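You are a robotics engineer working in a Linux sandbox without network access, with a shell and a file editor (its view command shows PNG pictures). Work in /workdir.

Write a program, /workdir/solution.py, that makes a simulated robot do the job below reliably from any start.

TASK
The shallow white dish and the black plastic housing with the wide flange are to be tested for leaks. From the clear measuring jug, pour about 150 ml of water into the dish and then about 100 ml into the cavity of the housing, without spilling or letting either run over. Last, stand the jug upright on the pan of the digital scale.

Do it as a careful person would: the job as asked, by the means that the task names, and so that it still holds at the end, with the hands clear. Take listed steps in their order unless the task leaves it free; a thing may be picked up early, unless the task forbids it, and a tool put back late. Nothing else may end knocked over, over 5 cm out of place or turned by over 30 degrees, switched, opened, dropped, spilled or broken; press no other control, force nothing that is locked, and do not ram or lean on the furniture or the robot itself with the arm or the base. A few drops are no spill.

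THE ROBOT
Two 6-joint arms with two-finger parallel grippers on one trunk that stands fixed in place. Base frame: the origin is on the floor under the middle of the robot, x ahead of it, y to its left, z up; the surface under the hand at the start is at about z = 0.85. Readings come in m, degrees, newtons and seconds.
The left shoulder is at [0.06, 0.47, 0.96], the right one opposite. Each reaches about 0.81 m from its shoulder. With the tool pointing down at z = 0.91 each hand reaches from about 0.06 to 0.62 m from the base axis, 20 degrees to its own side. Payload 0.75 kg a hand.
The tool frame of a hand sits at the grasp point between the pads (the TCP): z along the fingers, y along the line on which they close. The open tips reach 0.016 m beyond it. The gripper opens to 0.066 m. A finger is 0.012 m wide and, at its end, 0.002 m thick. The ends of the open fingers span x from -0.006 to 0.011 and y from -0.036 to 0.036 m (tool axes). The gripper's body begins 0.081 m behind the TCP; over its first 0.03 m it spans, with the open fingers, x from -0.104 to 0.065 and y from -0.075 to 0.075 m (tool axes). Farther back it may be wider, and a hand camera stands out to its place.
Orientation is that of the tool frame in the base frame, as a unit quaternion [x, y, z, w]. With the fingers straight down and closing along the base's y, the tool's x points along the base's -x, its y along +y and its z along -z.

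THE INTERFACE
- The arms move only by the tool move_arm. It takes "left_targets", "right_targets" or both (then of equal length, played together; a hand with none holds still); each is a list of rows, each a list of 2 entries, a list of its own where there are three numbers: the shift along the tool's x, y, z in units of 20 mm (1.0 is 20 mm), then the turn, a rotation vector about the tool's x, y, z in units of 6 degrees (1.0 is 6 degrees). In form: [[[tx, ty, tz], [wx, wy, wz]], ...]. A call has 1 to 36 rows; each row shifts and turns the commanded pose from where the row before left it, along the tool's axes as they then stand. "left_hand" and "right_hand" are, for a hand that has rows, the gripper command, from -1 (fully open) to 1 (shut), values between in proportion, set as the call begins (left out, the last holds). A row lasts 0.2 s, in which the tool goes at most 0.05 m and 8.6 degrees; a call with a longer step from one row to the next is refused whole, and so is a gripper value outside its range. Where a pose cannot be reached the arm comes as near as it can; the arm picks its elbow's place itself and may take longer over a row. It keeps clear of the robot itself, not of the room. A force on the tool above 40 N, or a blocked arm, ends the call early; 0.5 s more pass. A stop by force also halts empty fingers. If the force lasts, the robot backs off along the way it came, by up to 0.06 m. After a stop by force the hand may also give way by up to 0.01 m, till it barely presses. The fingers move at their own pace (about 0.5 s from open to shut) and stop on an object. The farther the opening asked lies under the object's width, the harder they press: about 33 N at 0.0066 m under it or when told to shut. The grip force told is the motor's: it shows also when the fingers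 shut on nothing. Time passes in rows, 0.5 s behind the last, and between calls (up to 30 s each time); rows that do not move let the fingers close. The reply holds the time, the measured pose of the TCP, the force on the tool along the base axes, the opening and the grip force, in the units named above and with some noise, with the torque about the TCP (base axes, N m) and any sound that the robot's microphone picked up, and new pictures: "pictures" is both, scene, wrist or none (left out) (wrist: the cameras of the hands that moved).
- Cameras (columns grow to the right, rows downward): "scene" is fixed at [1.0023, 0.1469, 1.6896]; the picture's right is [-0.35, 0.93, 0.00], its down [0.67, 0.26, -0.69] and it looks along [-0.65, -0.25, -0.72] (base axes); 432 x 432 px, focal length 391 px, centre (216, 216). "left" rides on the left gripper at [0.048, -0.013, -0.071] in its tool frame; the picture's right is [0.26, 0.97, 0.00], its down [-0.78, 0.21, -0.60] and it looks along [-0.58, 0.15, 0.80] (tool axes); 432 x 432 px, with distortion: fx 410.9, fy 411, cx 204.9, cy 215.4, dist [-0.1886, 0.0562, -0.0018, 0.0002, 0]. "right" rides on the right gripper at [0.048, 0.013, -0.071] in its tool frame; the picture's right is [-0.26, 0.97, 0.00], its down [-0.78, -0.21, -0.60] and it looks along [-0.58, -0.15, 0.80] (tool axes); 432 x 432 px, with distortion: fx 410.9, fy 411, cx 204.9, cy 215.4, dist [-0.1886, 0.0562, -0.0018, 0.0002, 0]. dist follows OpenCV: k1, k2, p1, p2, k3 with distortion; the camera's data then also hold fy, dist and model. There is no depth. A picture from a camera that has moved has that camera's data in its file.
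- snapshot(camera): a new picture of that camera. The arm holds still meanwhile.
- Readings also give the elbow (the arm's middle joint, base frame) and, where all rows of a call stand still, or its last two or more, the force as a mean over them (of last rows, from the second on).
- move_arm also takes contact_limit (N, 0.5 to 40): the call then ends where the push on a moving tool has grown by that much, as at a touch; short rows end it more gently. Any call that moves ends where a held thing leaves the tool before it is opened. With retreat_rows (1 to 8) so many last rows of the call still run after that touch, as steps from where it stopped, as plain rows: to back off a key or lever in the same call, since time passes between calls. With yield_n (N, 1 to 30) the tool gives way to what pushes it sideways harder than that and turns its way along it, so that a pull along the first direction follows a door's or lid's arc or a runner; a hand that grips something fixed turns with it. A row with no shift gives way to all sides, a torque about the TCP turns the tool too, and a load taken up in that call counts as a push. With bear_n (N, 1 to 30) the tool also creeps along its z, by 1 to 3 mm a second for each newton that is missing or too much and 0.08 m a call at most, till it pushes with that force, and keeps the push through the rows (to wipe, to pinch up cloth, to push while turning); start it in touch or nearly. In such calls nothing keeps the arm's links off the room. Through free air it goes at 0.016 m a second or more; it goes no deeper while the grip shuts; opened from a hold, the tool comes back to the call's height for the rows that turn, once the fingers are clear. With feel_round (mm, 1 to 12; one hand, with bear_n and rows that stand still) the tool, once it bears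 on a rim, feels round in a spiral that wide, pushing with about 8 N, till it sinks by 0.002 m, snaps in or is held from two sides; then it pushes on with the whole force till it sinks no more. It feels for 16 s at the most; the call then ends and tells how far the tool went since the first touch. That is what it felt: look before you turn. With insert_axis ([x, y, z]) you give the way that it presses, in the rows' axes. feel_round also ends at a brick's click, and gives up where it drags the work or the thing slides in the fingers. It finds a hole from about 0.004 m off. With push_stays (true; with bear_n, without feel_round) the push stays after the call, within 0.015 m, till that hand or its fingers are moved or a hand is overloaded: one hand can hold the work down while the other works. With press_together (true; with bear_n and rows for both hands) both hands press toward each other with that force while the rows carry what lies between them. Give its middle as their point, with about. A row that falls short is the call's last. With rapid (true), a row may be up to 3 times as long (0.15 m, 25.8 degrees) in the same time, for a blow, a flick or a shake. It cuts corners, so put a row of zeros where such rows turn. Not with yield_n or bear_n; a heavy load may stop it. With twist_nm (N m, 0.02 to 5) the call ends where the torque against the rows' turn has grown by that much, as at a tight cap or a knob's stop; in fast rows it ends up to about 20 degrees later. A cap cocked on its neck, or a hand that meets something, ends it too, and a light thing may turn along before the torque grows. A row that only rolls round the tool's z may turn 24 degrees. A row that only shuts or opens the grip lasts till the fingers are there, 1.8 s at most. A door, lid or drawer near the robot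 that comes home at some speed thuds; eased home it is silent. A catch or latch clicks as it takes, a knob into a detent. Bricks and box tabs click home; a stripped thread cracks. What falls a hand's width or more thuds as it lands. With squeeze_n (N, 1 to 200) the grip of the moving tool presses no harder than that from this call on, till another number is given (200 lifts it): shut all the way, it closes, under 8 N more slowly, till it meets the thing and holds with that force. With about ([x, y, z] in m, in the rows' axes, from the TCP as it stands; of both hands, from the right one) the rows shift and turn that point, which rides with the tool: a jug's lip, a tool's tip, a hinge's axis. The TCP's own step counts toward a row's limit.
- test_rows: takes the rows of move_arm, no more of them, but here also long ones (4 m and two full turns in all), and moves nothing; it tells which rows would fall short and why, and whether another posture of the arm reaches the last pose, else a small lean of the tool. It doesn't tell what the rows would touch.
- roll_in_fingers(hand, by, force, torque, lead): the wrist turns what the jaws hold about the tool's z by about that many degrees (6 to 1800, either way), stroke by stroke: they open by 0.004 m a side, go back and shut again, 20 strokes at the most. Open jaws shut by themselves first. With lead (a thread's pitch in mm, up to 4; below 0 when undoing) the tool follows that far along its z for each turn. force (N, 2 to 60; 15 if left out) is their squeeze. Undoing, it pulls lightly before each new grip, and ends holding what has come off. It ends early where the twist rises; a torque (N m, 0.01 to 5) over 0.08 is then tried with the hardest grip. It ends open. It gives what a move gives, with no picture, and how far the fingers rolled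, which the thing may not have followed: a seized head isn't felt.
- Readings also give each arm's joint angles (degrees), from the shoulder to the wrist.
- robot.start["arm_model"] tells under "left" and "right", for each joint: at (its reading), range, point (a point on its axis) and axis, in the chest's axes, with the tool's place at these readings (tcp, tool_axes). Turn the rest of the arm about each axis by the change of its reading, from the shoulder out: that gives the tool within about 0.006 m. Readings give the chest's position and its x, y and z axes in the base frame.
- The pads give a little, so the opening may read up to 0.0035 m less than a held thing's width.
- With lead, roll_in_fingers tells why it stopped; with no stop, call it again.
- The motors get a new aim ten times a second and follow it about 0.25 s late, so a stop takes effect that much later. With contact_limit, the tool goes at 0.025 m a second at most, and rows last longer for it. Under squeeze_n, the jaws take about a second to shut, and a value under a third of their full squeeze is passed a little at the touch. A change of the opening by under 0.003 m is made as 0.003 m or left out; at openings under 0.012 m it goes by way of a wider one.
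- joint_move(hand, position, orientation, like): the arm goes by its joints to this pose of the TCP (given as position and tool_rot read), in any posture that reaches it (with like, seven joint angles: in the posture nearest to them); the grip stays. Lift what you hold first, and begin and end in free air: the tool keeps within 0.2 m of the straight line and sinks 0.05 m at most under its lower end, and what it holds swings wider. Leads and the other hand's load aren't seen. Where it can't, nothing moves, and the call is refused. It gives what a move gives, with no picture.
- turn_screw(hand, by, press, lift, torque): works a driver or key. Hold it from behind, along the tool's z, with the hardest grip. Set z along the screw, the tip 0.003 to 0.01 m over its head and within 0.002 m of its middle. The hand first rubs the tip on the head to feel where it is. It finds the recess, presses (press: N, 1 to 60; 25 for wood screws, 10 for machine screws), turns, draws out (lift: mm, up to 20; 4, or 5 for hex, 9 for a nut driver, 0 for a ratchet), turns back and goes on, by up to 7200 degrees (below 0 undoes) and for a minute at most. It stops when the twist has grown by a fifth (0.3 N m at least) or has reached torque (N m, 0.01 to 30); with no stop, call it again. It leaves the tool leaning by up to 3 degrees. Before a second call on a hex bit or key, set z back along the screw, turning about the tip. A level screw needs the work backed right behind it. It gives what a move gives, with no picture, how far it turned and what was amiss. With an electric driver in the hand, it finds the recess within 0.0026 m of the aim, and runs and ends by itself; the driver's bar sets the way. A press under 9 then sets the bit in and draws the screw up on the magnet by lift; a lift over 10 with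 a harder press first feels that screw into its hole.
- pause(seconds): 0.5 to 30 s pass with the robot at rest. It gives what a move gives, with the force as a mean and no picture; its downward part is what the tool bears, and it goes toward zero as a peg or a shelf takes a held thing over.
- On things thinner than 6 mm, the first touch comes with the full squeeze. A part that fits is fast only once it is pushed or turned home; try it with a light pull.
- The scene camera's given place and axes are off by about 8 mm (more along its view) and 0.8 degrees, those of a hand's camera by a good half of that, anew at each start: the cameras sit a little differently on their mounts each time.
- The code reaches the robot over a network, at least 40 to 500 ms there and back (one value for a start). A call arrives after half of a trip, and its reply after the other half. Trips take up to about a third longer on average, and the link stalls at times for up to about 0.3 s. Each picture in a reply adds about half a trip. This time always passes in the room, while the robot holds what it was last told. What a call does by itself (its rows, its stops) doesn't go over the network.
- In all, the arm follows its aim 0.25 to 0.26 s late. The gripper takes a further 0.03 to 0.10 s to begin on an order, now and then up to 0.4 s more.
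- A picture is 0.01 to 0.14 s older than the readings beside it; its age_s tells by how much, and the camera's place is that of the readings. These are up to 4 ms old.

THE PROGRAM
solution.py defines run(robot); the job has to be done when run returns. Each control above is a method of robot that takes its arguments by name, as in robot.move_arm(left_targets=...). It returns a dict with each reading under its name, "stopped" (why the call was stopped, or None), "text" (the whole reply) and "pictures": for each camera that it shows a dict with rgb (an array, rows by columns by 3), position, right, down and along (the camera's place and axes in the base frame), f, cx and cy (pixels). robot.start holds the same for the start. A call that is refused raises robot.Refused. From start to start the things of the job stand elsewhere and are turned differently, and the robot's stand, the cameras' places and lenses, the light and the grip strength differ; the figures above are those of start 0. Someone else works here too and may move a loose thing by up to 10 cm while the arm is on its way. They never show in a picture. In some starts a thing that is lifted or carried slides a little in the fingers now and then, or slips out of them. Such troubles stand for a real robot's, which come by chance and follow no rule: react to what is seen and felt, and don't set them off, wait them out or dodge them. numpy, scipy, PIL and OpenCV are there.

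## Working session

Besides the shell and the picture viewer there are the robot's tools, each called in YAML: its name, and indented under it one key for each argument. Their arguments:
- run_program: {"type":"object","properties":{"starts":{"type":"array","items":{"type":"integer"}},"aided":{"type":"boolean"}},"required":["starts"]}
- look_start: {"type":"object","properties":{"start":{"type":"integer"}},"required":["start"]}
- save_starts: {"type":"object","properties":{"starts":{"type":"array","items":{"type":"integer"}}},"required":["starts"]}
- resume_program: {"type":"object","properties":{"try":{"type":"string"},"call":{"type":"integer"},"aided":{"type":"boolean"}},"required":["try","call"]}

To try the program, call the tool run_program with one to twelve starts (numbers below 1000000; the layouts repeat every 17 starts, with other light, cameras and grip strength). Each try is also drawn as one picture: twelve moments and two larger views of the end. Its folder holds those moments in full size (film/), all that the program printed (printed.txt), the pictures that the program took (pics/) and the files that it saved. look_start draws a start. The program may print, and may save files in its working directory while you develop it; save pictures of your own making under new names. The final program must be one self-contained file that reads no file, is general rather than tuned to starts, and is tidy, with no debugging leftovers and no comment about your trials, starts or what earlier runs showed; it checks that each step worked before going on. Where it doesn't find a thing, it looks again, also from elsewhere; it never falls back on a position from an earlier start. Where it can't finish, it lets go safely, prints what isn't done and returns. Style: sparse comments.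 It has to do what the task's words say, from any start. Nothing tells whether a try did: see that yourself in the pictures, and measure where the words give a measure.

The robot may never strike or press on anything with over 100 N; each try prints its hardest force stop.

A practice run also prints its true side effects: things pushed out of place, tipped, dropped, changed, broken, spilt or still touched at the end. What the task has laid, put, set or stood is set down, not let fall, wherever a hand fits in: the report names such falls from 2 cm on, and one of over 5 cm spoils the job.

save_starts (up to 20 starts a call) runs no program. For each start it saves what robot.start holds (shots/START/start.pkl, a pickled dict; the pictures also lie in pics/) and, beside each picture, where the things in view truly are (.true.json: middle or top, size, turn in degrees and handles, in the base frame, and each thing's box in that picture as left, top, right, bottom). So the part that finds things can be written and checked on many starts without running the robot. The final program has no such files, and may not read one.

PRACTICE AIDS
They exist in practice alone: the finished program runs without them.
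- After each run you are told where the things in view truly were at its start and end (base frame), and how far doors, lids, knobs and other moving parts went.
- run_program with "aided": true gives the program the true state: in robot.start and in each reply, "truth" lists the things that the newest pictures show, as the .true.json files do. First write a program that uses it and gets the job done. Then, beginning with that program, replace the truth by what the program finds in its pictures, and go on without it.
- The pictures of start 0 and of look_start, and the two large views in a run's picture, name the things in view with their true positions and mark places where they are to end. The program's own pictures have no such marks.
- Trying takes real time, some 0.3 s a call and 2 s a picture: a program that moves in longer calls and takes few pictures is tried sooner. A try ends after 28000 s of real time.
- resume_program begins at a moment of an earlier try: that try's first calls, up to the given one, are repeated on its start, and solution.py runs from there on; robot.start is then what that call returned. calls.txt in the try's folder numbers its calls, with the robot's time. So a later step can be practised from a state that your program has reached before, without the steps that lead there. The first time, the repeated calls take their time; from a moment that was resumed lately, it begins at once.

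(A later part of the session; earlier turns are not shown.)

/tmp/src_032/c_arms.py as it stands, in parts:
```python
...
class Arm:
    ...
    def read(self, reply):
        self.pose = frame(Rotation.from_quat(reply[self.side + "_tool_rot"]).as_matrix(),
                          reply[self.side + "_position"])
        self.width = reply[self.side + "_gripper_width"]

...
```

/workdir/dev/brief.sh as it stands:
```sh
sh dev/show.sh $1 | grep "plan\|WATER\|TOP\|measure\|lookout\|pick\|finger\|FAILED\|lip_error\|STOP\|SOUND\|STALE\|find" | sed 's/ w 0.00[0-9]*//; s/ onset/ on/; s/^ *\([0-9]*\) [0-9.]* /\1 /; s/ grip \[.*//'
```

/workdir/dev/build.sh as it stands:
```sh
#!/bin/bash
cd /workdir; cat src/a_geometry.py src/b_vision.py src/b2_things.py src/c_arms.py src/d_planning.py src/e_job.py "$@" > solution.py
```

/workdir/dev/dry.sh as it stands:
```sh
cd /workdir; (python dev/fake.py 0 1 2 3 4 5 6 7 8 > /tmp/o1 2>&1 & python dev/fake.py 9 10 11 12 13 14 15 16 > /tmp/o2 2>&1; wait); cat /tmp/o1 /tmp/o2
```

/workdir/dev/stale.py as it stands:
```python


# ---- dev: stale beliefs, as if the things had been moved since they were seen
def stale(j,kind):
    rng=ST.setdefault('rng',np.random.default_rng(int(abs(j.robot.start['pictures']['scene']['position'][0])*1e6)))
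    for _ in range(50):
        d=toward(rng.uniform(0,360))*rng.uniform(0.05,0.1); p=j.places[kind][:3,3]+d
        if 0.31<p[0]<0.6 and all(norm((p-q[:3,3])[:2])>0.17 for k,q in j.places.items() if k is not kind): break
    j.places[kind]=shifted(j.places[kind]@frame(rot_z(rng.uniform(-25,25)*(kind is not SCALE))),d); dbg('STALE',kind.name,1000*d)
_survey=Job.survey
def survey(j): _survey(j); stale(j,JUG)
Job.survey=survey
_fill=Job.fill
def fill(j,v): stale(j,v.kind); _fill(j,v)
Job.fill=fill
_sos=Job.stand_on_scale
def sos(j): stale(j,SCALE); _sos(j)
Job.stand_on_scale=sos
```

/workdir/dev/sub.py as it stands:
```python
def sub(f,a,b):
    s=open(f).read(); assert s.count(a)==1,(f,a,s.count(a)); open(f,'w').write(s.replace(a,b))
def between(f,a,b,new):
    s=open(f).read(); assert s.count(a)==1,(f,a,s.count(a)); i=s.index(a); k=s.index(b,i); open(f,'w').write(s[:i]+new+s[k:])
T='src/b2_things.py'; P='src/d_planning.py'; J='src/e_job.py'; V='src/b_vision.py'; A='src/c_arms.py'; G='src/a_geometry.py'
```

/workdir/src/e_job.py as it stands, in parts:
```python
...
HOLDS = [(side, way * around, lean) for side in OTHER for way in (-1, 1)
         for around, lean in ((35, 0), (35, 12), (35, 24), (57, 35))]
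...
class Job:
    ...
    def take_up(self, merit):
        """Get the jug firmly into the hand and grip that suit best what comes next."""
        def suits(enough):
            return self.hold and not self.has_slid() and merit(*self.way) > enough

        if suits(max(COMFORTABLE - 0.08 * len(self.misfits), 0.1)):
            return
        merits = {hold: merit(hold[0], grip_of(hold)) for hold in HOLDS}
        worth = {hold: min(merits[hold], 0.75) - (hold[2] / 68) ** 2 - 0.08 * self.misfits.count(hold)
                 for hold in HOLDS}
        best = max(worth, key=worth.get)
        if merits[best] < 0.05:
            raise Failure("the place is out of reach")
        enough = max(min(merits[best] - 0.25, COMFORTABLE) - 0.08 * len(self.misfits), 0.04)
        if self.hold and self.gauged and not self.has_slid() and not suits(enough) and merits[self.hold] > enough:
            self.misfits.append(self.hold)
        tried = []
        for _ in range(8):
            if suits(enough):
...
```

```bash
cd /workdir && cat src/d_planning.py; sh dev/brief.sh 034 2>/dev/null | tail -40
```

```text
# ---------------------------------------------------------------- planning

JUG_HULL = np.vstack([circle(0.051, 0, 8), circle(0.055, 0.05, 8), circle(0.058, 0.1, 8),
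                      circle(0.06, 0.144, 8), [LIP, [0, 0, 0], [0.1, 0, 0.03], [0.1, 0, 0.13]]])
# Balls (x, y, z, radius) that cover a hand, in tool axes.
HAND_HULL = np.array([[x, y * side, z, r] for side in (1, -1) for x, y, z, r in (
    (0, 0.026, 0.008, 0.008), (0, 0.035, -0.04, 0.016), (0.04, 0.03, -0.1, 0.026),
    (0, 0.055, -0.1, 0.022), (-0.078, 0.02, -0.1, 0.028))] + [[0, 0, -0.15, 0.045]])
LINK_RADII = np.r_[HAND_HULL[:, 3], 0.045, 0.04, 0.04, 0.04, 0.05, 0.05]
PLATE = 0.833
DISPLACED = 0.1
# Boxes (low corner, high corner): the robot's base plate, the bench and the rig at its back.
FURNITURE = np.array([[[-1, -1, 0], [0.21, 1, PLATE]], [[0.22, -1, 0], [2, 1, TABLE]],
                      [[-0.14, -0.04, 0], [-0.06, 0.04, 2]], [[0.6, -0.08, 0], [2, 1, 0.9]],
                      [[0.6, 0.06, 0], [2, 1, 0.98]], [[0.66, -0.04, 0], [2, 1, 0.98]],
                      [[0.745, -1, 0], [2, 1, 0.95]], [[0.585, -0.7, 0], [0.75, -0.45, 2]],
                      [[0.64, -0.7, 1.14], [0.8, -0.25, 2]]])


def arm_hull(side, q):
    elbow, wrist, tool = links(side, q)
    rest = [wrist + share * (elbow - wrist) for share in (0, 0.25, 0.5, 0.75, 1)]
    rest.append((elbow + SHOULDER[side]) / 2)
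    return np.concatenate([apply(tool, HAND_HULL[:, :3]), np.stack(rest, -2)], -2)


class Room:
    """What an arm must keep clear of: furniture, drums (x, y, radius, top) and balls."""

    def __init__(self, side, drums, balls):
        self.side, self.drums, self.balls = side, drums, balls

    def gap(self, points, radii, wider):
        x, y, z = np.moveaxis(points.astype(np.float32), -1, 0)
        gaps = []
        for cx, cy, radius, top in self.drums:
            aside = np.hypot(x - cx, y - cy) - radius
            gaps.append(np.maximum(np.minimum(aside, np.maximum(aside - wider, radii + 0.015)), z - top))
        for low, high in FURNITURE:
            beyond = [np.maximum(a - v, v - b) for v, a, b in zip((x, y, z), low, high)]
            gaps.append(np.maximum(np.maximum(beyond[0], beyond[1]), beyond[2]))
        gaps += [np.sqrt((x - cx) ** 2 + (y - cy) ** 2 + (z - cz) ** 2) - radius - 0.02
                 for cx, cy, cz, radius in self.balls]
        return (np.min(gaps, 0) - radii).min(-1)

    def safety(self, q, jug=None, wider=0.0):
        """1 with room to spare, under 0 where a posture is barred. Drums may have moved by wider."""
        gap = self.gap(arm_hull(self.side, np.nan_to_num(q)), LINK_RADII, wider)
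        if jug is not None:
            gap = np.minimum(gap, self.gap(apply(jug, JUG_HULL), 0.0, wider))
        return np.minimum(np.minimum(leeway(q, jug is not None) / 15, gap / 0.03), 1)

    def safety_along(self, tools, jug=None, wider=0.0):
        """The same for runs of tool poses, which must not make a joint jump."""
        q = joints(self.side, tools)
        jumps = np.nan_to_num(np.abs(np.diff(q, axis=-2, prepend=q[..., :1, :]))).max(-1)
        return np.minimum(self.safety(q, jug, wider), (60 - jumps) / 15)


def bezier(corners, share):
    s = share[:, None]
    return np.hstack([(1 - s) ** 3, 3 * s * (1 - s) ** 2, 3 * s * s * (1 - s), s ** 3]) @ corners


def route(start, goals, spread, safety):
    """Corners of a smooth, safe and short curve from start to one of the goals, or None."""
    random, share = np.random.default_rng(0), np.linspace(0, 1, 31)
    best, lowest = None, np.inf
    for goal in goals:
        straight = centre = np.linspace(start, goal, 4)
        for width in (0, 1.0, 0.7, 0.4):
            corners = np.repeat(centre[None], 80 if width else 1, 0)
            corners[1:, 1:3] += random.normal(size=corners[1:, 1:3].shape) * spread * width
            safe = safety(bezier(corners, share))
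            lack = np.minimum(safe[0, [0, -1]] - 0.25, 0)
            floor = 0.15 + np.minimum(lack[0] * (1 - share / 0.4), lack[1] * (1 - (1 - share) / 0.4)).clip(None, 0)
            detour = norm((corners - straight) / spread, axis=(1, 2))
            cost = np.mean((1 - safe) ** 2, 1) + 0.02 * detour + 5 * np.maximum(floor - safe, 0).max(1)
            index = np.argmin(cost)
            centre = corners[index]
            total = cost[index] + 0.03 * norm((goal - start) / spread)
            if np.all(safe[index] > floor) and total < lowest:
                best, lowest = centre, total
            if np.mean((1 - safe[index]) ** 2) < 0.03 and np.all(safe[index] > floor):
                break
    return best


def paced(poses_at, speed, turning):
    """Poses along a curve, a row apart, that start and end gently."""
    share = np.linspace(0, 1, 101)
    poses = poses_at(share)
    steps = inv(poses[:-1]) @ poses[1:]
    rows = np.maximum(norm(steps[:, :3, 3], axis=1) / speed,
                      np.degrees(norm(turn_of(steps[:, :3, :3]), axis=1)) / turning)
    rows = np.r_[0, np.cumsum(rows + 1e-6)]
    count = int(rows[-1]) + 4
    ramp = np.minimum(np.minimum(np.arange(1, count + 1), np.arange(count, 0, -1)), 4)
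    return poses_at(np.interp(np.cumsum(ramp) / ramp.sum() * rows[-1], rows, share))


def jug_at(state):
    """Jug poses from x and y of the rim's middle, the foot's lowest z, yaw, roll and tilt."""
    x, y, low, yaw, roll, tilt = np.moveaxis(state, -1, 0)
    rotation = rot_z(yaw) @ rot_x(roll) @ rot_y(-tilt)
    top = rotation @ RIM
    dip = 0.051 * norm(rotation[..., 2, :2], axis=-1)
    return frame(rotation, np.stack([x - top[..., 0], y - top[..., 1], low + dip], -1))


def state_of(jug):
    yaw, roll, pitch = Rotation.from_matrix(jug[:3, :3]).as_euler("ZXY", degrees=True)
    return np.r_[apply(jug, RIM)[:2], jug[2, 3] - 0.051 * norm(jug[2, :2]), yaw, roll, -pitch]


def rim_grip(around, lean):
    """The tool in the jug's axes as it pinches the wall beside the handle, leaning toward the spout."""
    side = np.sign(around)
    rotation = rot_z(around) @ rot_y(4.3) @ rot_x(-side * lean) @ rot_z(-90 * side) @ DOWN
    middle = rot_z(around) @ [0.0568, 0, 0.123]
    return frame(rotation, middle + (0.022 / np.cos(np.radians(lean)) - 0.016) * rotation[:, 2])


def finger_height(fits, grip):
    """How far above its place in that grip the inner finger shows on the fitted jug's wall."""
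    inward = unit(grip[:3, 1] * np.sign(-grip[:3, 1] @ grip[:3, 3]))
    finger = frame(np.c_[np.cross(inward, grip[:3, 2]), -grip[:3, 2], inward], apply(grip, [0, 0, 0.016]))
    cells = grid(around(28, 1.5), np.arange(-0.035, 0.042, 0.0015), around(12, 4))
    poses = frame(rot_z(cells[:, 0]), np.outer(cells[:, 1], [0, 0, 1])) @ finger @ frame(rot_z(cells[:, 2]))
    scores = np.mean([scan(fit.view, FINGER, fit.pose @ poses, 1) for fit in fits], 0)
    return cells[np.argmax(scores), 1] if scores.max() > 0.42 else 0.0


def aimed(side, eye, target, roll):
    """Tool poses that put the hand's camera at eye, looking at target."""
    along = unit(target - eye)
    down = unit([0, 0, 1] - along * along[..., 2:])
    axes = np.stack([np.cross(down, along), down, along], -1)
    return frame(axes @ rot_z(roll), eye) @ inv(CAMERA[side])


def unhidden(eyes, points, centres, radii):
    """Whether each point shows to an eye past the balls."""
    rays, balls = points - eyes[..., None, :], centres - eyes[..., None, :]
    dots, lengths = rays @ np.swapaxes(balls, -1, -2), np.sum(rays ** 2, -1)[..., None]
    share = np.clip(dots / lengths, 0, 1)
    return np.all(np.sum(balls ** 2, -1)[..., None, :] + share * (share * lengths - 2 * dots) > radii ** 2, -1)


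def in_sight(lens, tools, points, balls=np.zeros((0, 4))):
    """For each tool pose, the share of the points that its camera sees past the fingers and the balls."""
    cameras = tools @ CAMERA[lens.camera]
    row, col, _ = lens.pixels(lens.project(apply(inv(cameras), points)))
    shown = np.clip(cv2.distanceTransform(lens.free, cv2.DIST_L2, 3)[row, col] / 35, 0, 1)
    return np.mean(shown * unhidden(cameras[:, :3, 3], points, balls[:, :3], balls[:, 3]), 1)


def lip_shows(eyes, jugs, hulls):
    """From 0 to 1, how well the lip shows past the arm that holds the jug and past the jug's own wall."""
    ahead = np.sum(unit(eyes - apply(jugs, LIP)) * jugs[..., :3, 2], -1)
    return unhidden(eyes, apply(jugs, NEAR_LIP), hulls, LINK_RADII + 0.015).mean(-1) * np.clip(0.5 + 2.5 * ahead, 0, 1)


def levelled(fit, surface=TABLE):
    """The fitted pose, turned about the hand till the thing stands upright."""
    if fit.view.camera == "scene":
        eye, middle = fit.view.pose[:3, 3], fit.pose[:3, 3]
        return frame(rot_z(heading(fit.pose[:3, 0])), eye + (middle - eye) * (eye[2] - surface) / (eye - middle)[2])
    hand = (fit.view.pose @ inv(CAMERA[fit.view.camera]))[:3, 3]
    return frame(turn(np.cross(fit.pose[:3, 2], [0, 0, 1])), hand) @ shifted(fit.pose, -hand)


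def plumb(fit):
    """The fitted jug, turned till its water lies level."""
    normal = fit.pose[:3, :3] @ unit([-fit.shape[1], -fit.shape[2], 1])
    return frame(turn(np.cross(normal, [0, 0, 1])) @ fit.pose[:3, :3], fit.pose[:3, 3])


# ---------------------------------------------------------------- pouring

# Millilitres that stay in the jug at a tilt, in degrees.
TILTS = np.array([45, 50, 55.5, 58.5, 61.5, 64.5, 67.5, 70.5, 73.5, 76.5, 79.5, 82.5, 86])
KEPT = np.array([632, 523, 392, 322, 258, 203, 156, 115, 83, 56, 34, 17, 0])


def tilt_for(volume):
    return np.interp(-volume, -KEPT, TILTS)


@dataclass
class Vessel:
    """A thing to pour into: the lip stays lead short of its mouth, the jug's wall clear above its top.

    The first water shows in it early by some degrees, before the tilt at which the level would stay.
    """
    kind: Kind
    amount: float
    lead: float
    overhang: float
    clear: float
    leeways: tuple
    headroom: float
    pace: float
    early: float

    def poses(self, mouth, course, tilts):
        tilts = np.asarray(tilts, float)
        sin, cos = np.sin(np.radians(tilts)), np.cos(np.radians(tilts))
        dip = np.maximum(LIP[2] * cos - 0.02 * sin, 0.01) * np.minimum(self.overhang / (LIP[2] * sin), 1)
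        lip = mouth - self.lead * toward(course) + np.multiply.outer(self.kind.top + self.clear + dip, [0, 0, 1])
        rotation = rot_z(course + 180) @ rot_y(-tilts)
        return frame(rotation, lip - rotation @ LIP)


@dataclass
class Plan:
    """The spot to pour at and the course, the way that the spout points."""
    mouth: np.ndarray
    course: float
    merit: float


VESSELS = (Vessel(DISH, 150, 0.028, 0.2, 0.028, (0, 0.02, 0.035, 0.048), 0.0, 0.3, 0.7),
           Vessel(HOUSING, 100, 0.023, 0.065, 0.012, (0,), 0.03, 0.25, 0.25))
```

```bash
cd /workdir && cp -r src /tmp/src_034 && python - <<'E'
exec(open('dev/sub.py').read())
sub(J,'''        worth = {hold: min(merits[hold], 0.75) - (hold[2] / 68) ** 2 - 0.08 * self.misfits.count(hold)
                 for hold in HOLDS}
''','''        worth = {hold: min(merit, 0.75) - (merit < 0.05) - (hold[2] / 68) ** 2 - 0.08 * self.misfits.count(hold)
                 for hold, merit in merits.items()}
''')
sub(J,'''        worth = {hold: min(merit, 0.75) - (merit < 0.05) - (hold[2] / 68) ** 2 - 0.08 * self.misfits.count(hold)
                 for hold, merit in merits.items()}
''','''        worth = {hold: min(value, 0.75) - (value < 0.05) - (hold[2] / 68) ** 2 - 0.08 * self.misfits.count(hold)
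                 for hold, value in merits.items()}
''')
E
sh dev/build.sh dev/log.py && time sh dev/dry.sh 2>&1 | cut -c1-200 | tail -60
```

```text
0 pick(r57/35) pour(c300 m0.72 l19 q68) down pick(l35/0) s:0.9/f0.3/e46 r:1.0/f0.9/e33 pour(c250 m0.63 l0 q72) down pick(r-35/0) | dish: 162 ml housing: 103 ml Done. | t 293 pics 68 calls 184 cpu 5
1 pick(r35/12) pour(c300 m0.61 l19 q59) pour(c300 m0.61 l19 q59) down pick(l35/0) s:0.7/f0.4/e51 r:1.0/f1.0/e33 pour(c240 m0.58 l0 q60) down pick(r-35/0) | dish: 152 ml housing: 104 ml Done. | t 334 p
2 pick(r35/24) pour(c330 m0.51 l43 q63) down pick(l35/0) s:0.9/f0.3/e40 r:1.0/f1.0/e25 pour(c230 m0.59 l0 q61) down pick(r-35/0) | dish: 160 ml housing: 102 ml Done. | t 293 pics 68 calls 184 cpu 5
3 pick(r-35/12) [look/measure -0.01@0] pour(c120 m0.61 l34 q60) pour(c120 m0.61 l34 q60) down pick(l35/0) s:0.2/f0.2/e63 r:1.0/f0.9/e33 pour(c240 m0.36 l0 q58) down pick(r-35/0) | dish: 144 ml housing
4 pick(r35/12) pour(c280 m0.66 l34 q66) down pick(l35/0) s:1.0/f0.4/e36 r:1.0/f0.9/e34 pour(c250 m0.77 l0 q66) down pick(r-35/0) | dish: 165 ml housing: 104 ml Done. | t 298 pics 64 calls 177 cpu 5
5 pick(r35/24) pour(c300 m0.72 l19 q63) down pick(l35/0) s:1.0/f0.5/e35 r:1.0/f0.9/e33 pour(c250 m0.71 l0 q55) down pick(r-35/0) | dish: 160 ml housing: 102 ml Done. | t 306 pics 62 calls 176 cpu 5
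6 pick(r-35/24) pour(c120 m0.61 l34 q61) pour(c120 m0.61 l34 q61) down pick(l35/12) s:0.8/f0.3/e51 r:1.0/f1.0/e25 pour(c240 m0.56 l0 q59) down pick(r-35/0) | dish: 144 ml housing: 104 ml Done. | t 337
7 pick(r-57/35) pour(c140 m0.60 l34 q70) down pick(l35/24) s:1.0/f0.8/e29 r:0.9/f0.9/e25 pour(c270 m0.64 l0 q67) | dish: 165 ml housing: 104 ml Done. | t 261 pics 65 calls 167 cpu 4
8 pick(r35/12) pour(c300 m0.73 l0 q59) down pick(l35/0) s:0.9/f0.3/e46 r:1.0/f1.0/e33 pour(c250 m0.61 l0 q60) down pick(r-35/0) | dish: 159 ml housing: 101 ml Done. | t 287 pics 56 calls 161 cpu 4
9 pick(r57/35) pour(c290 m0.61 l47 q73) down pick(l35/0) s:0.5/f0.3/e56 r:1.0/f1.0/e33 pour(c250 m0.49 l0 q72) down pick(r-35/0) | dish: 160 ml housing: 102 ml Done. | t 305 pics 66 calls 180 cpu 5
10 pick(r57/35) [look/measure -0.92@0] pour(c300 m0.66 l35 q70) down pick(l35/0) s:1.0/f0.3/e39 r:1.0/f1.0/e33 pour(c240 m0.69 l0 q70) down pick(r-35/0) | dish: 159 ml housing: 101 ml Done. | t 288 pi
11 pick(r-35/12) [look/measure -1.29@0] pour(c110 m0.68 l19 q60) down pick(l35/24) s:0.9/f0.5/e51 r:1.0/f1.0/e25 pour(c250 m0.63 l0 q61) down pick(r-35/0) | dish: 164 ml housing: 104 ml Done. | t 292 
12 pick(r-35/24) pour(c130 m0.66 l34 q65) down pick(l35/0) s:1.0/f0.4/e29 r:1.0/f1.0/e33 pour(c240 m0.72 l0 q63) down pick(l-35/0) | dish: 157 ml housing: 100 ml Done. | t 296 pics 66 calls 180 cpu 5
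13 pick(r-57/35) pour(c150 m0.72 l20 q71) pour(c150 m0.72 l20 q73) down pick(l35/0) s:0.5/f0.2/e58 r:1.0/f1.0/e33 pour(c240 m0.39 l0 q74) down pick(l-35/0) | dish: 141 ml housing: 103 ml Done. | t 364
14 pick(r57/35) pour(c280 m0.61 l48 q76) pour(c280 m0.61 l48 q79) down pick(l35/0) s:1.0/f0.3/e34 r:1.0/f0.9/e33 pour(c250 m0.73 l0 q80) down pick(r-35/0) | dish: 148 ml housing: 104 ml Done. | t 343 
15 pick(r57/35) pour(c300 m0.53 l47 q69) down pick(l35/0) s:1.0/f0.6/e38 r:1.0/f1.0/e26 pour(c210 m0.74 l0 q65) | dish: 159 ml housing: 101 ml Done. | t 247 pics 55 calls 147 cpu 4
16 pick(r35/12) pour(c290 m0.72 l19 q63) down pick(l35/12) down pick(l35/12) s:1.0/f0.7/e41 r:1.0/f0.9/e26 pour(c240 m0.55 l0 q51) down pick(r-35/0) | dish: 163 ml housing: 104 ml Done. | t 331 pics 7
real	0m46.596s
user	1m12.395s
sys	0m15.874s
```

```bash
cd /workdir && sh dev/build.sh dev/log.py dev/stale.py
```

```text
(no output)
```

run_program:
  starts: [135]
  aided: true

```text
start 135: the program ran to its end; ended at 627 s after 306 calls; force stops 0; side effects: none; picture: runs/035_start135/film.png
truly, at the start (base frame, m): measuring jug middle [0.385, -0.459, 0.922], turned 113.0 degrees; weighing dish middle [0.585, -0.2, 0.861], turned -179.0 degrees; plastic housing middle [0.435, 0.08, 0.9], turned -24.0 degrees; digital scale pan top [0.325, -0.124, 0.868], turned 0.0 degrees; digital scale tare button middle [0.38, -0.228, 0.869], slid to -0.0 (shut 0.0, open 0.002); digital scale middle [0.325, -0.142, 0.859], turned 0.0 degrees; round part middle [0.349, 0.641, 0.884], turned -150.0 degrees; round part middle [0.515, 0.641, 0.884], turned -160.0 degrees; infeed tray middle [0.43, 0.723, 0.862], turned -90.0 degrees; round part middle [0.349, 0.808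, 0.884], turned -135.0 degrees
truly, at the end (base frame, m): measuring jug middle [0.345, -0.126, 0.94], turned -60.0 degrees; weighing dish middle [0.585, -0.2, 0.861], turned -179.0 degrees; plastic housing middle [0.435, 0.08, 0.9], turned -24.0 degrees; digital scale pan top [0.325, -0.124, 0.868], turned 0.0 degrees; digital scale tare button middle [0.38, -0.228, 0.869], slid to -0.0 (shut 0.0, open 0.002); digital scale middle [0.325, -0.142, 0.859], turned 0.0 degrees
truly, parts that move: digital scale tare button slides from 0 (shut) to 2 (open) mm: -0 at the start, -0 to -0 on the way, -0 at the end; last chain link turns from -4 (shut) to 46 (open) degrees: -0 at the start, -0 to -0 on the way, -0 at the end; twelfth chain link turns from -4 (shut) to 46 (open) degrees: -0 at the start, -0 to -0 on the way, -0 at the end; eleventh chain link turns from -4 (shut) to 46 (open) degrees: -0 at the start, -0 to -0 on the way, -0 at the end; tenth chain link turns from -4 (shut) to 46 (open) degrees: 0 at the start, 0 to 0 on the way, 0 at the end; ninth chain link turns from -4 (shut) to 46 (open) degrees: 0 at the start, 0 to 0 on the way, 0 at the end; first chain link turns from -4 (shut) to 46 (open) degrees: 1.5 at the start, 1.5 to 1.5 on the way, 1.5 at the end; eighth chain link turns from -4 (shut) to 46 (open) degrees: 0 at the start, 0 to 0 on the way, 0 at the end
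again: the dish has been moved
dish: 144 ml
again: the housing has been moved
housing: 102 ml
again: the scale has been moved
Done.
```

```bash
cd /workdir && sh dev/build.sh && tail -20 solution.py && wc -l solution.py && grep -n "dbg\|truth\|open(" solution.py; python -m pyflakes solution.py 2>&1 | head; awk 'length>120' solution.py | wc -l; md5sum solution.py; cp solution.py /tmp/final_036.py
```

```text
            try:
                step()
            except (Failure, self.robot.Refused) as failure:
                print(f"while letting go: {failure}")


def run(robot):
    job = Job(robot)
    steps = [("finding the things", job.survey),
             ("pouring into the dish", lambda: job.fill(VESSELS[0])),
             ("pouring into the housing", lambda: job.fill(VESSELS[1])),
             ("standing the jug on the scale", job.stand_on_scale)]
    for index, (_, step) in enumerate(steps):
        try:
            step()
        except (Failure, robot.Refused) as failure:
            job.give_up()
            print(f"Not done ({failure}): " + ", ".join(name for name, _ in steps[index:]))
            return
    print("Done.")
1646 solution.py
python3.13: No module named pyflakes
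0
3e5be17451955d811695a4e5b080164b  solution.py
```

```bash
cd /workdir && cat src/a_geometry.py src/b_vision.py
```

```text
"""Pour 150 ml into the dish and 100 ml into the housing, then stand the jug on the scale."""
from dataclasses import dataclass, replace
from itertools import combinations

import cv2
import numpy as np
from scipy.ndimage import gaussian_filter1d, map_coordinates
from scipy.spatial.transform import Rotation

inv = np.linalg.inv
norm = np.linalg.norm

TABLE = 0.85


# ---------------------------------------------------------------- geometry

def turn(vector):
    return Rotation.from_rotvec(np.asarray(vector, float)).as_matrix()


def turn_of(rotation):
    return Rotation.from_matrix(rotation).as_rotvec()


def about_axis(axis, degrees):
    c, s = np.cos(np.radians(degrees)), np.sin(np.radians(degrees))
    i, j = (axis + 1) % 3, (axis + 2) % 3
    rotation = np.zeros(np.shape(degrees) + (3, 3))
    rotation[..., axis, axis] = 1
    rotation[..., i, i], rotation[..., i, j], rotation[..., j, i], rotation[..., j, j] = c, -s, s, c
    return rotation


def rot_x(degrees):
    return about_axis(0, degrees)


def rot_y(degrees):
    return about_axis(1, degrees)


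def rot_z(degrees):
    return about_axis(2, degrees)


def frame(rotation=np.eye(3), origin=(0, 0, 0)):
    pose = np.zeros(np.broadcast_shapes(np.shape(rotation)[:-2], np.shape(origin)[:-1]) + (4, 4))
    pose[..., :3, :3], pose[..., :3, 3], pose[..., 3, 3] = rotation, origin, 1
    return pose


def apply(pose, points):
    origin = pose[..., :3, 3] if np.ndim(points) == 1 else pose[..., None, :3, 3]
    return np.asarray(points) @ np.swapaxes(pose[..., :3, :3], -1, -2) + origin


def shifted(pose, shift):
    return frame(pose[..., :3, :3], pose[..., :3, 3] + shift)


def unit(vectors):
    vectors = np.asarray(vectors, float)
    return vectors / np.maximum(norm(vectors, axis=-1, keepdims=True), 1e-12)


def wrap(degrees):
    return (degrees + 180) % 360 - 180


def heading(vector):
    return np.degrees(np.arctan2(vector[1], vector[0]))


def toward(degrees):
    return rot_z(degrees)[..., 0]


def angle_between(a, b):
    return np.degrees(np.arccos(np.clip(unit(a) @ unit(b), -1, 1)))


def distance(a, b):
    """Shift (m) and turn (degrees) between two poses."""
    return norm(a[:3, 3] - b[:3, 3]), np.degrees(norm(turn_of(a[:3, :3].T @ b[:3, :3])))


def blend(a, b, share):
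    share = np.asarray(share)[..., None]
    rotation = a[:3, :3] @ turn(share * turn_of(a[:3, :3].T @ b[:3, :3]))
    return frame(rotation, a[:3, 3] + share * (b[:3, 3] - a[:3, 3]))


def mean_pose(poses):
    poses = np.array(poses)
    return frame(Rotation.from_matrix(poses[:, :3, :3]).mean().as_matrix(), poses[:, :3, 3].mean(0))


def tilt_of(pose):
    return angle_between(pose[:3, 2], [0, 0, 1])


def camera_axes(right, down, along):
    u, _, vt = np.linalg.svd(np.array([right, down, along], float).T)
    return u @ vt


def circle(radius, z, count=64):
    angle = np.linspace(0, 2 * np.pi, count, endpoint=False)
    return np.c_[radius * np.cos(angle), radius * np.sin(angle), z + 0 * angle]


# ---------------------------------------------------------------- pictures

# Contours: a bright line, or the edge of something bright, dark, or bright apart from thin glints.
RIDGE, BRIGHT, DARK, MATT = range(4)
DIRECTIONS = 16

# Where a hand's open fingers stand in its own picture.
FINGERS = {
    "right": [[(0, 215), (70, 165), (95, 215), (60, 432), (0, 432)],
              [(335, 105), (432, 120), (432, 370), (335, 165)]],
    "left": [[(0, 120), (85, 98), (85, 160), (0, 340)],
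             [(345, 160), (432, 222), (432, 432), (360, 432), (320, 205)]],
}


class View:
    """A picture with its camera model. The pose is the one that the robot reads."""

    def __init__(self, picture, camera, shrink=1):
        self.picture, self.camera = picture, camera
        self.pose = frame(camera_axes(picture["right"], picture["down"], picture["along"]),
                          picture["position"])
        self.focal = np.array([picture["f"], picture.get("fy", picture["f"])]) / shrink
        self.centre = np.array([picture["cx"], picture["cy"]]) / shrink - 0.5
        self.dist = np.asarray(picture.get("dist", np.zeros(5)), float)
        gray = np.asarray(picture["rgb"], np.float32).mean(2)
        gray = cv2.resize(gray, None, fx=1 / shrink, fy=1 / shrink,
                          interpolation=cv2.INTER_AREA if shrink >= 1 else cv2.INTER_LINEAR)
        self.gray = np.log(gray + 0.25 * np.median(gray) + 3)
        self.matt = cv2.morphologyEx(self.gray, cv2.MORPH_OPEN, disc(2))
        self.free = np.zeros(gray.shape, np.uint8)
        self.free[3:-3, 3:-3] = 1
        for outline in FINGERS.get(camera, []):
            cv2.fillPoly(self.free, [np.divide(outline, shrink).astype(np.int32)], 0)
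        self._strips, self._maps = {}, {}

    def scaled(self, pixel, away):
        """The picture resampled so that a pixel is about that wide at that distance."""
        wanted = pixel * self.picture["f"] / away
        return View(self.picture, self.camera, min((0.5, 0.75, 1, 1.5, 2), key=lambda k: abs(np.log(k / wanted))))

    def locate(self, points):
        return self.project(apply(inv(self.pose), points))

    def project(self, points):
        depth = np.maximum(points[..., 2], 1e-3)
        x, y = points[..., 0] / depth, points[..., 1] / depth
        r2 = np.minimum(x * x + y * y, 1.5)
        k1, k2, p1, p2, k3 = self.dist
        gain = 1 + r2 * (k1 + r2 * (k2 + r2 * k3))
        return np.stack([x * gain + 2 * p1 * x * y + p2 * (r2 + 2 * x * x),
                         y * gain + p1 * (r2 + 2 * y * y) + 2 * p2 * x * y], -1) * self.focal + self.centre

    def pixels(self, uv):
        """Rows, columns and whether the scene can be seen there."""
        height, width = self.free.shape
        col = np.clip(np.rint(uv[..., 0]), 0, width - 1).astype(int)
        row = np.clip(np.rint(uv[..., 1]), 0, height - 1).astype(int)
        return row, col, self.free[row, col] > 0

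    def outline(self, points, tangents):
        """Picture points, tangents and outward normals of a loop given in camera axes."""
        uv = self.project(points)
        along = unit(self.project(points + 1e-4 * tangents) - uv)
        return uv, along, np.stack([-along[..., 1], along[..., 0]], -1)

    def strip(self, direction, offset):
        """Brightness averaged along a short line that lies offset pixels out in that direction."""
        if direction >= DIRECTIONS // 2:
            direction, offset = direction - DIRECTIONS // 2, -offset
        if (direction, offset) not in self._strips:
            y, x = np.mgrid[-6:7, -6:7].astype(np.float32)
            c, s = toward(360 * direction / DIRECTIONS)[:2]
            kernel = np.exp(-0.5 * ((c * x + s * y - offset) / 0.9) ** 2 - 0.5 * ((c * y - s * x) / 2.8) ** 2)
            self._strips[direction, offset] = cv2.filter2D(self.gray, -1, kernel / kernel.sum())
        return self._strips[direction, offset]

    def evidence(self, kind, contrast, slack):
        """For each direction, how much each pixel looks like a contour of that kind."""
        if (kind, contrast, slack) not in self._maps:
            if kind == RIDGE:
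                maps = [self.strip(d, 0) - np.maximum(self.strip(d, -3), self.strip(d, 3)) for d in range(DIRECTIONS)]
            else:
                maps = [polarised(self.strip(d, -1.5) - self.strip(d, 1.5), kind) for d in range(DIRECTIONS)]
            maps = np.maximum(maps, 0)
            maps = np.maximum(maps - np.roll(maps, DIRECTIONS // 4, 0), 0) * (maps >= 0.75 * maps.max(0))
            maps = maps / (maps + contrast)
            maps = np.array([cv2.dilate(m, disc(slack)) for m in maps])
            self._maps[kind, contrast, slack] = maps - cv2.blur(maps.mean(0), (21, 21))
        return self._maps[kind, contrast, slack]


def disc(radius):
    return cv2.getStructuringElement(cv2.MORPH_ELLIPSE, (2 * radius + 1,) * 2)


def polarised(step, kind):
    return -step if kind == DARK else step


class Contour:
    """The shown part of a loop that runs anticlockwise round what is bright or dark."""

    def __init__(self, loop, kind, contrast, shown=slice(None)):
        self.points = loop[shown]
        self.tangents = unit(np.roll(loop, -1, 0) - np.roll(loop, 1, 0))[shown]
        self.kind, self.contrast = kind, contrast


def scan(view, contours, poses, slack=3):
    """Score the contours at many poses (base frame) at once."""
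    if len(poses) > 8000:
        return np.concatenate([scan(view, contours, poses[i:i + 8000], slack) for i in range(0, len(poses), 8000)])
    poses = (inv(view.pose) @ poses).astype(np.float32)
    total, seen, whole = 0, 0, 0
    for contour in contours:
        uv, _, normal = view.outline(apply(poses, contour.points),
                                     contour.tangents @ np.swapaxes(poses[..., :3, :3], -1, -2))
        direction = np.rint(np.arctan2(normal[..., 1], normal[..., 0]) * DIRECTIONS / (2 * np.pi))
        row, col, visible = view.pixels(uv)
        value = view.evidence(contour.kind, contour.contrast, slack)[direction.astype(int) % DIRECTIONS, row, col]
        total, seen, whole = total + (value * visible).sum(-1), seen + visible.sum(-1), whole + len(contour.points)
    return 2 * total / (seen + whole)


def match(view, contour, pose, reach):
    """The nearest fitting edge along each point's normal: place, normal, trust, visibility, offset."""
    uv, along, normal = view.outline(apply(pose, contour.points), contour.tangents @ pose[:3, :3].T)
    offsets = np.arange(-reach - 6, reach + 6.01, 0.5)
    grid = (uv[:, None, None] + offsets[None, :, None, None] * normal[:, None, None]
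            + np.arange(-2.5, 2.6, 1.25)[None, None, :, None] * along[:, None, None])
    picture = view.matt if contour.kind == MATT else view.gray
    profile = map_coordinates(picture, [grid[..., 1], grid[..., 0]], order=1, mode="nearest").mean(2)
    if contour.kind == RIDGE:
        profile = gaussian_filter1d(profile, 1.8, axis=1)
        contrast = profile - np.maximum(np.roll(profile, 7, 1), np.roll(profile, -7, 1))
        sharp = 2 * profile - np.roll(profile, 4, 1) - np.roll(profile, -4, 1)
    else:
        sharp = contrast = polarised(-5 * gaussian_filter1d(profile, 1.8, axis=1, order=1), contour.kind)
    peak = (sharp >= np.roll(sharp, 1, 1)) & (sharp > np.roll(sharp, -1, 1)) & (np.abs(offsets) <= reach)
    strength = np.maximum(contrast, 0) * peak
    strength = strength / (strength + contour.contrast)
    best = np.argmax(strength * np.exp(-0.4 * (offsets / reach) ** 2), 1).clip(1, len(offsets) - 2)
    index = np.arange(len(uv))
    before, at, after = (sharp[index, best + k] for k in (-1, 0, 1))
    offset = offsets[best] + np.clip(0.25 * (after - before) / np.maximum(2 * at - before - after, 1e-9), -0.25, 0.25)
    visible = view.pixels(uv)[2]
    trust = np.clip((strength[index, best] - 0.2) / 0.3, 0, 1) * visible
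    return uv + offset[:, None] * normal, normal, trust, visible, offset


@dataclass
class Sighting:
    """A fitted thing. Its pose is in the base frame as the camera's own arm reads it."""
    view: View
    pose: np.ndarray
    shape: np.ndarray
    support: np.ndarray
    quality: float


def refine(view, model, pose, prior, tilt_sd, height_sd=0.05, yaw_sd=30.0, shape=(), shape_sd=(),
           reaches=(6, 4, 3, 2, 1.5), tolerance=1.1):
    """Fit the pose and the shape numbers of model(eye, *shape) to the picture's edges."""
    to_camera = inv(view.pose)
    shape = first = np.array(shape, float)
    sd = np.r_[np.radians([tilt_sd, tilt_sd, yaw_sd]), 0.05, 0.05, height_sd, shape_sd]

    def moved(step):
        return frame(turn(step[:3]) @ pose[:3, :3], pose[:3, 3] + step[3:6]), shape + step[6:]

    for reach in reaches:
        eye = apply(inv(pose), view.pose[:3, 3])
        contours = model(eye, *shape)
        found = [match(view, contour, to_camera @ pose, reach) for contour in contours]
        targets, normals, weights = (np.concatenate([f[k] for f in found]) for k in range(3))

        def misfit(step):
            at, numbers = moved(step)
            points = np.vstack([c.points for c in (model(eye, *numbers) if step[6:].any() else contours)])
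            return np.sum((view.project(apply(to_camera @ at, points)) - targets) * normals, 1)

        step = np.zeros(len(sd))
        error = misfit(step)
        slopes = np.array([(misfit(1e-5 * axis) - error) / 1e-5 for axis in np.eye(len(sd))]).T
        strain = np.r_[turn_of(pose[:3, :3] @ prior[:3, :3].T), pose[:3, 3] - prior[:3, 3], shape - first]
        for softness in (1.0, 0.6, 0.4, 0.3, 0.3):
            robust = weights / (1 + ((error + slopes @ step) / (softness * reach + 0.3)) ** 2) ** 2
            information = slopes.T @ (robust[:, None] * slopes) + np.diag(sd ** -2.0)
            step = -np.linalg.solve(information, slopes.T @ (robust * error) + strain / sd ** 2)
        pose, shape = moved(step)
    support, seen, sizes = [], [], []
    for contour in model(apply(inv(pose), view.pose[:3, 3]), *shape):
        _, _, trust, visible, offset = match(view, contour, to_camera @ pose, tolerance + 1.5)
        support.append(trust @ (np.abs(offset) < tolerance) / max(visible.sum(), 1))
        seen.append(visible.sum())
        sizes.append(len(visible))
    quality = np.average(support, weights=sizes) * np.sqrt(sum(seen) / sum(sizes))
    return Sighting(view, pose, shape, np.array(support), quality)


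def grid(*axes):
    return np.stack(np.meshgrid(*axes, indexing="ij"), -1).reshape(-1, len(axes))


def around(half, step):
    count = int(np.ceil(half / step - 1e-9))
    return step * np.arange(-count, count + 1)


def peaks(scores, places, count, apart):
    """Indices of the best scores that lie apart from each other."""
    scores, chosen = scores.copy(), []
    while len(chosen) < count and np.isfinite(scores.max()):
        chosen.append(np.argmax(scores))
        scores[norm(places - places[chosen[-1]], axis=1) < apart] = -np.inf
    return chosen
```

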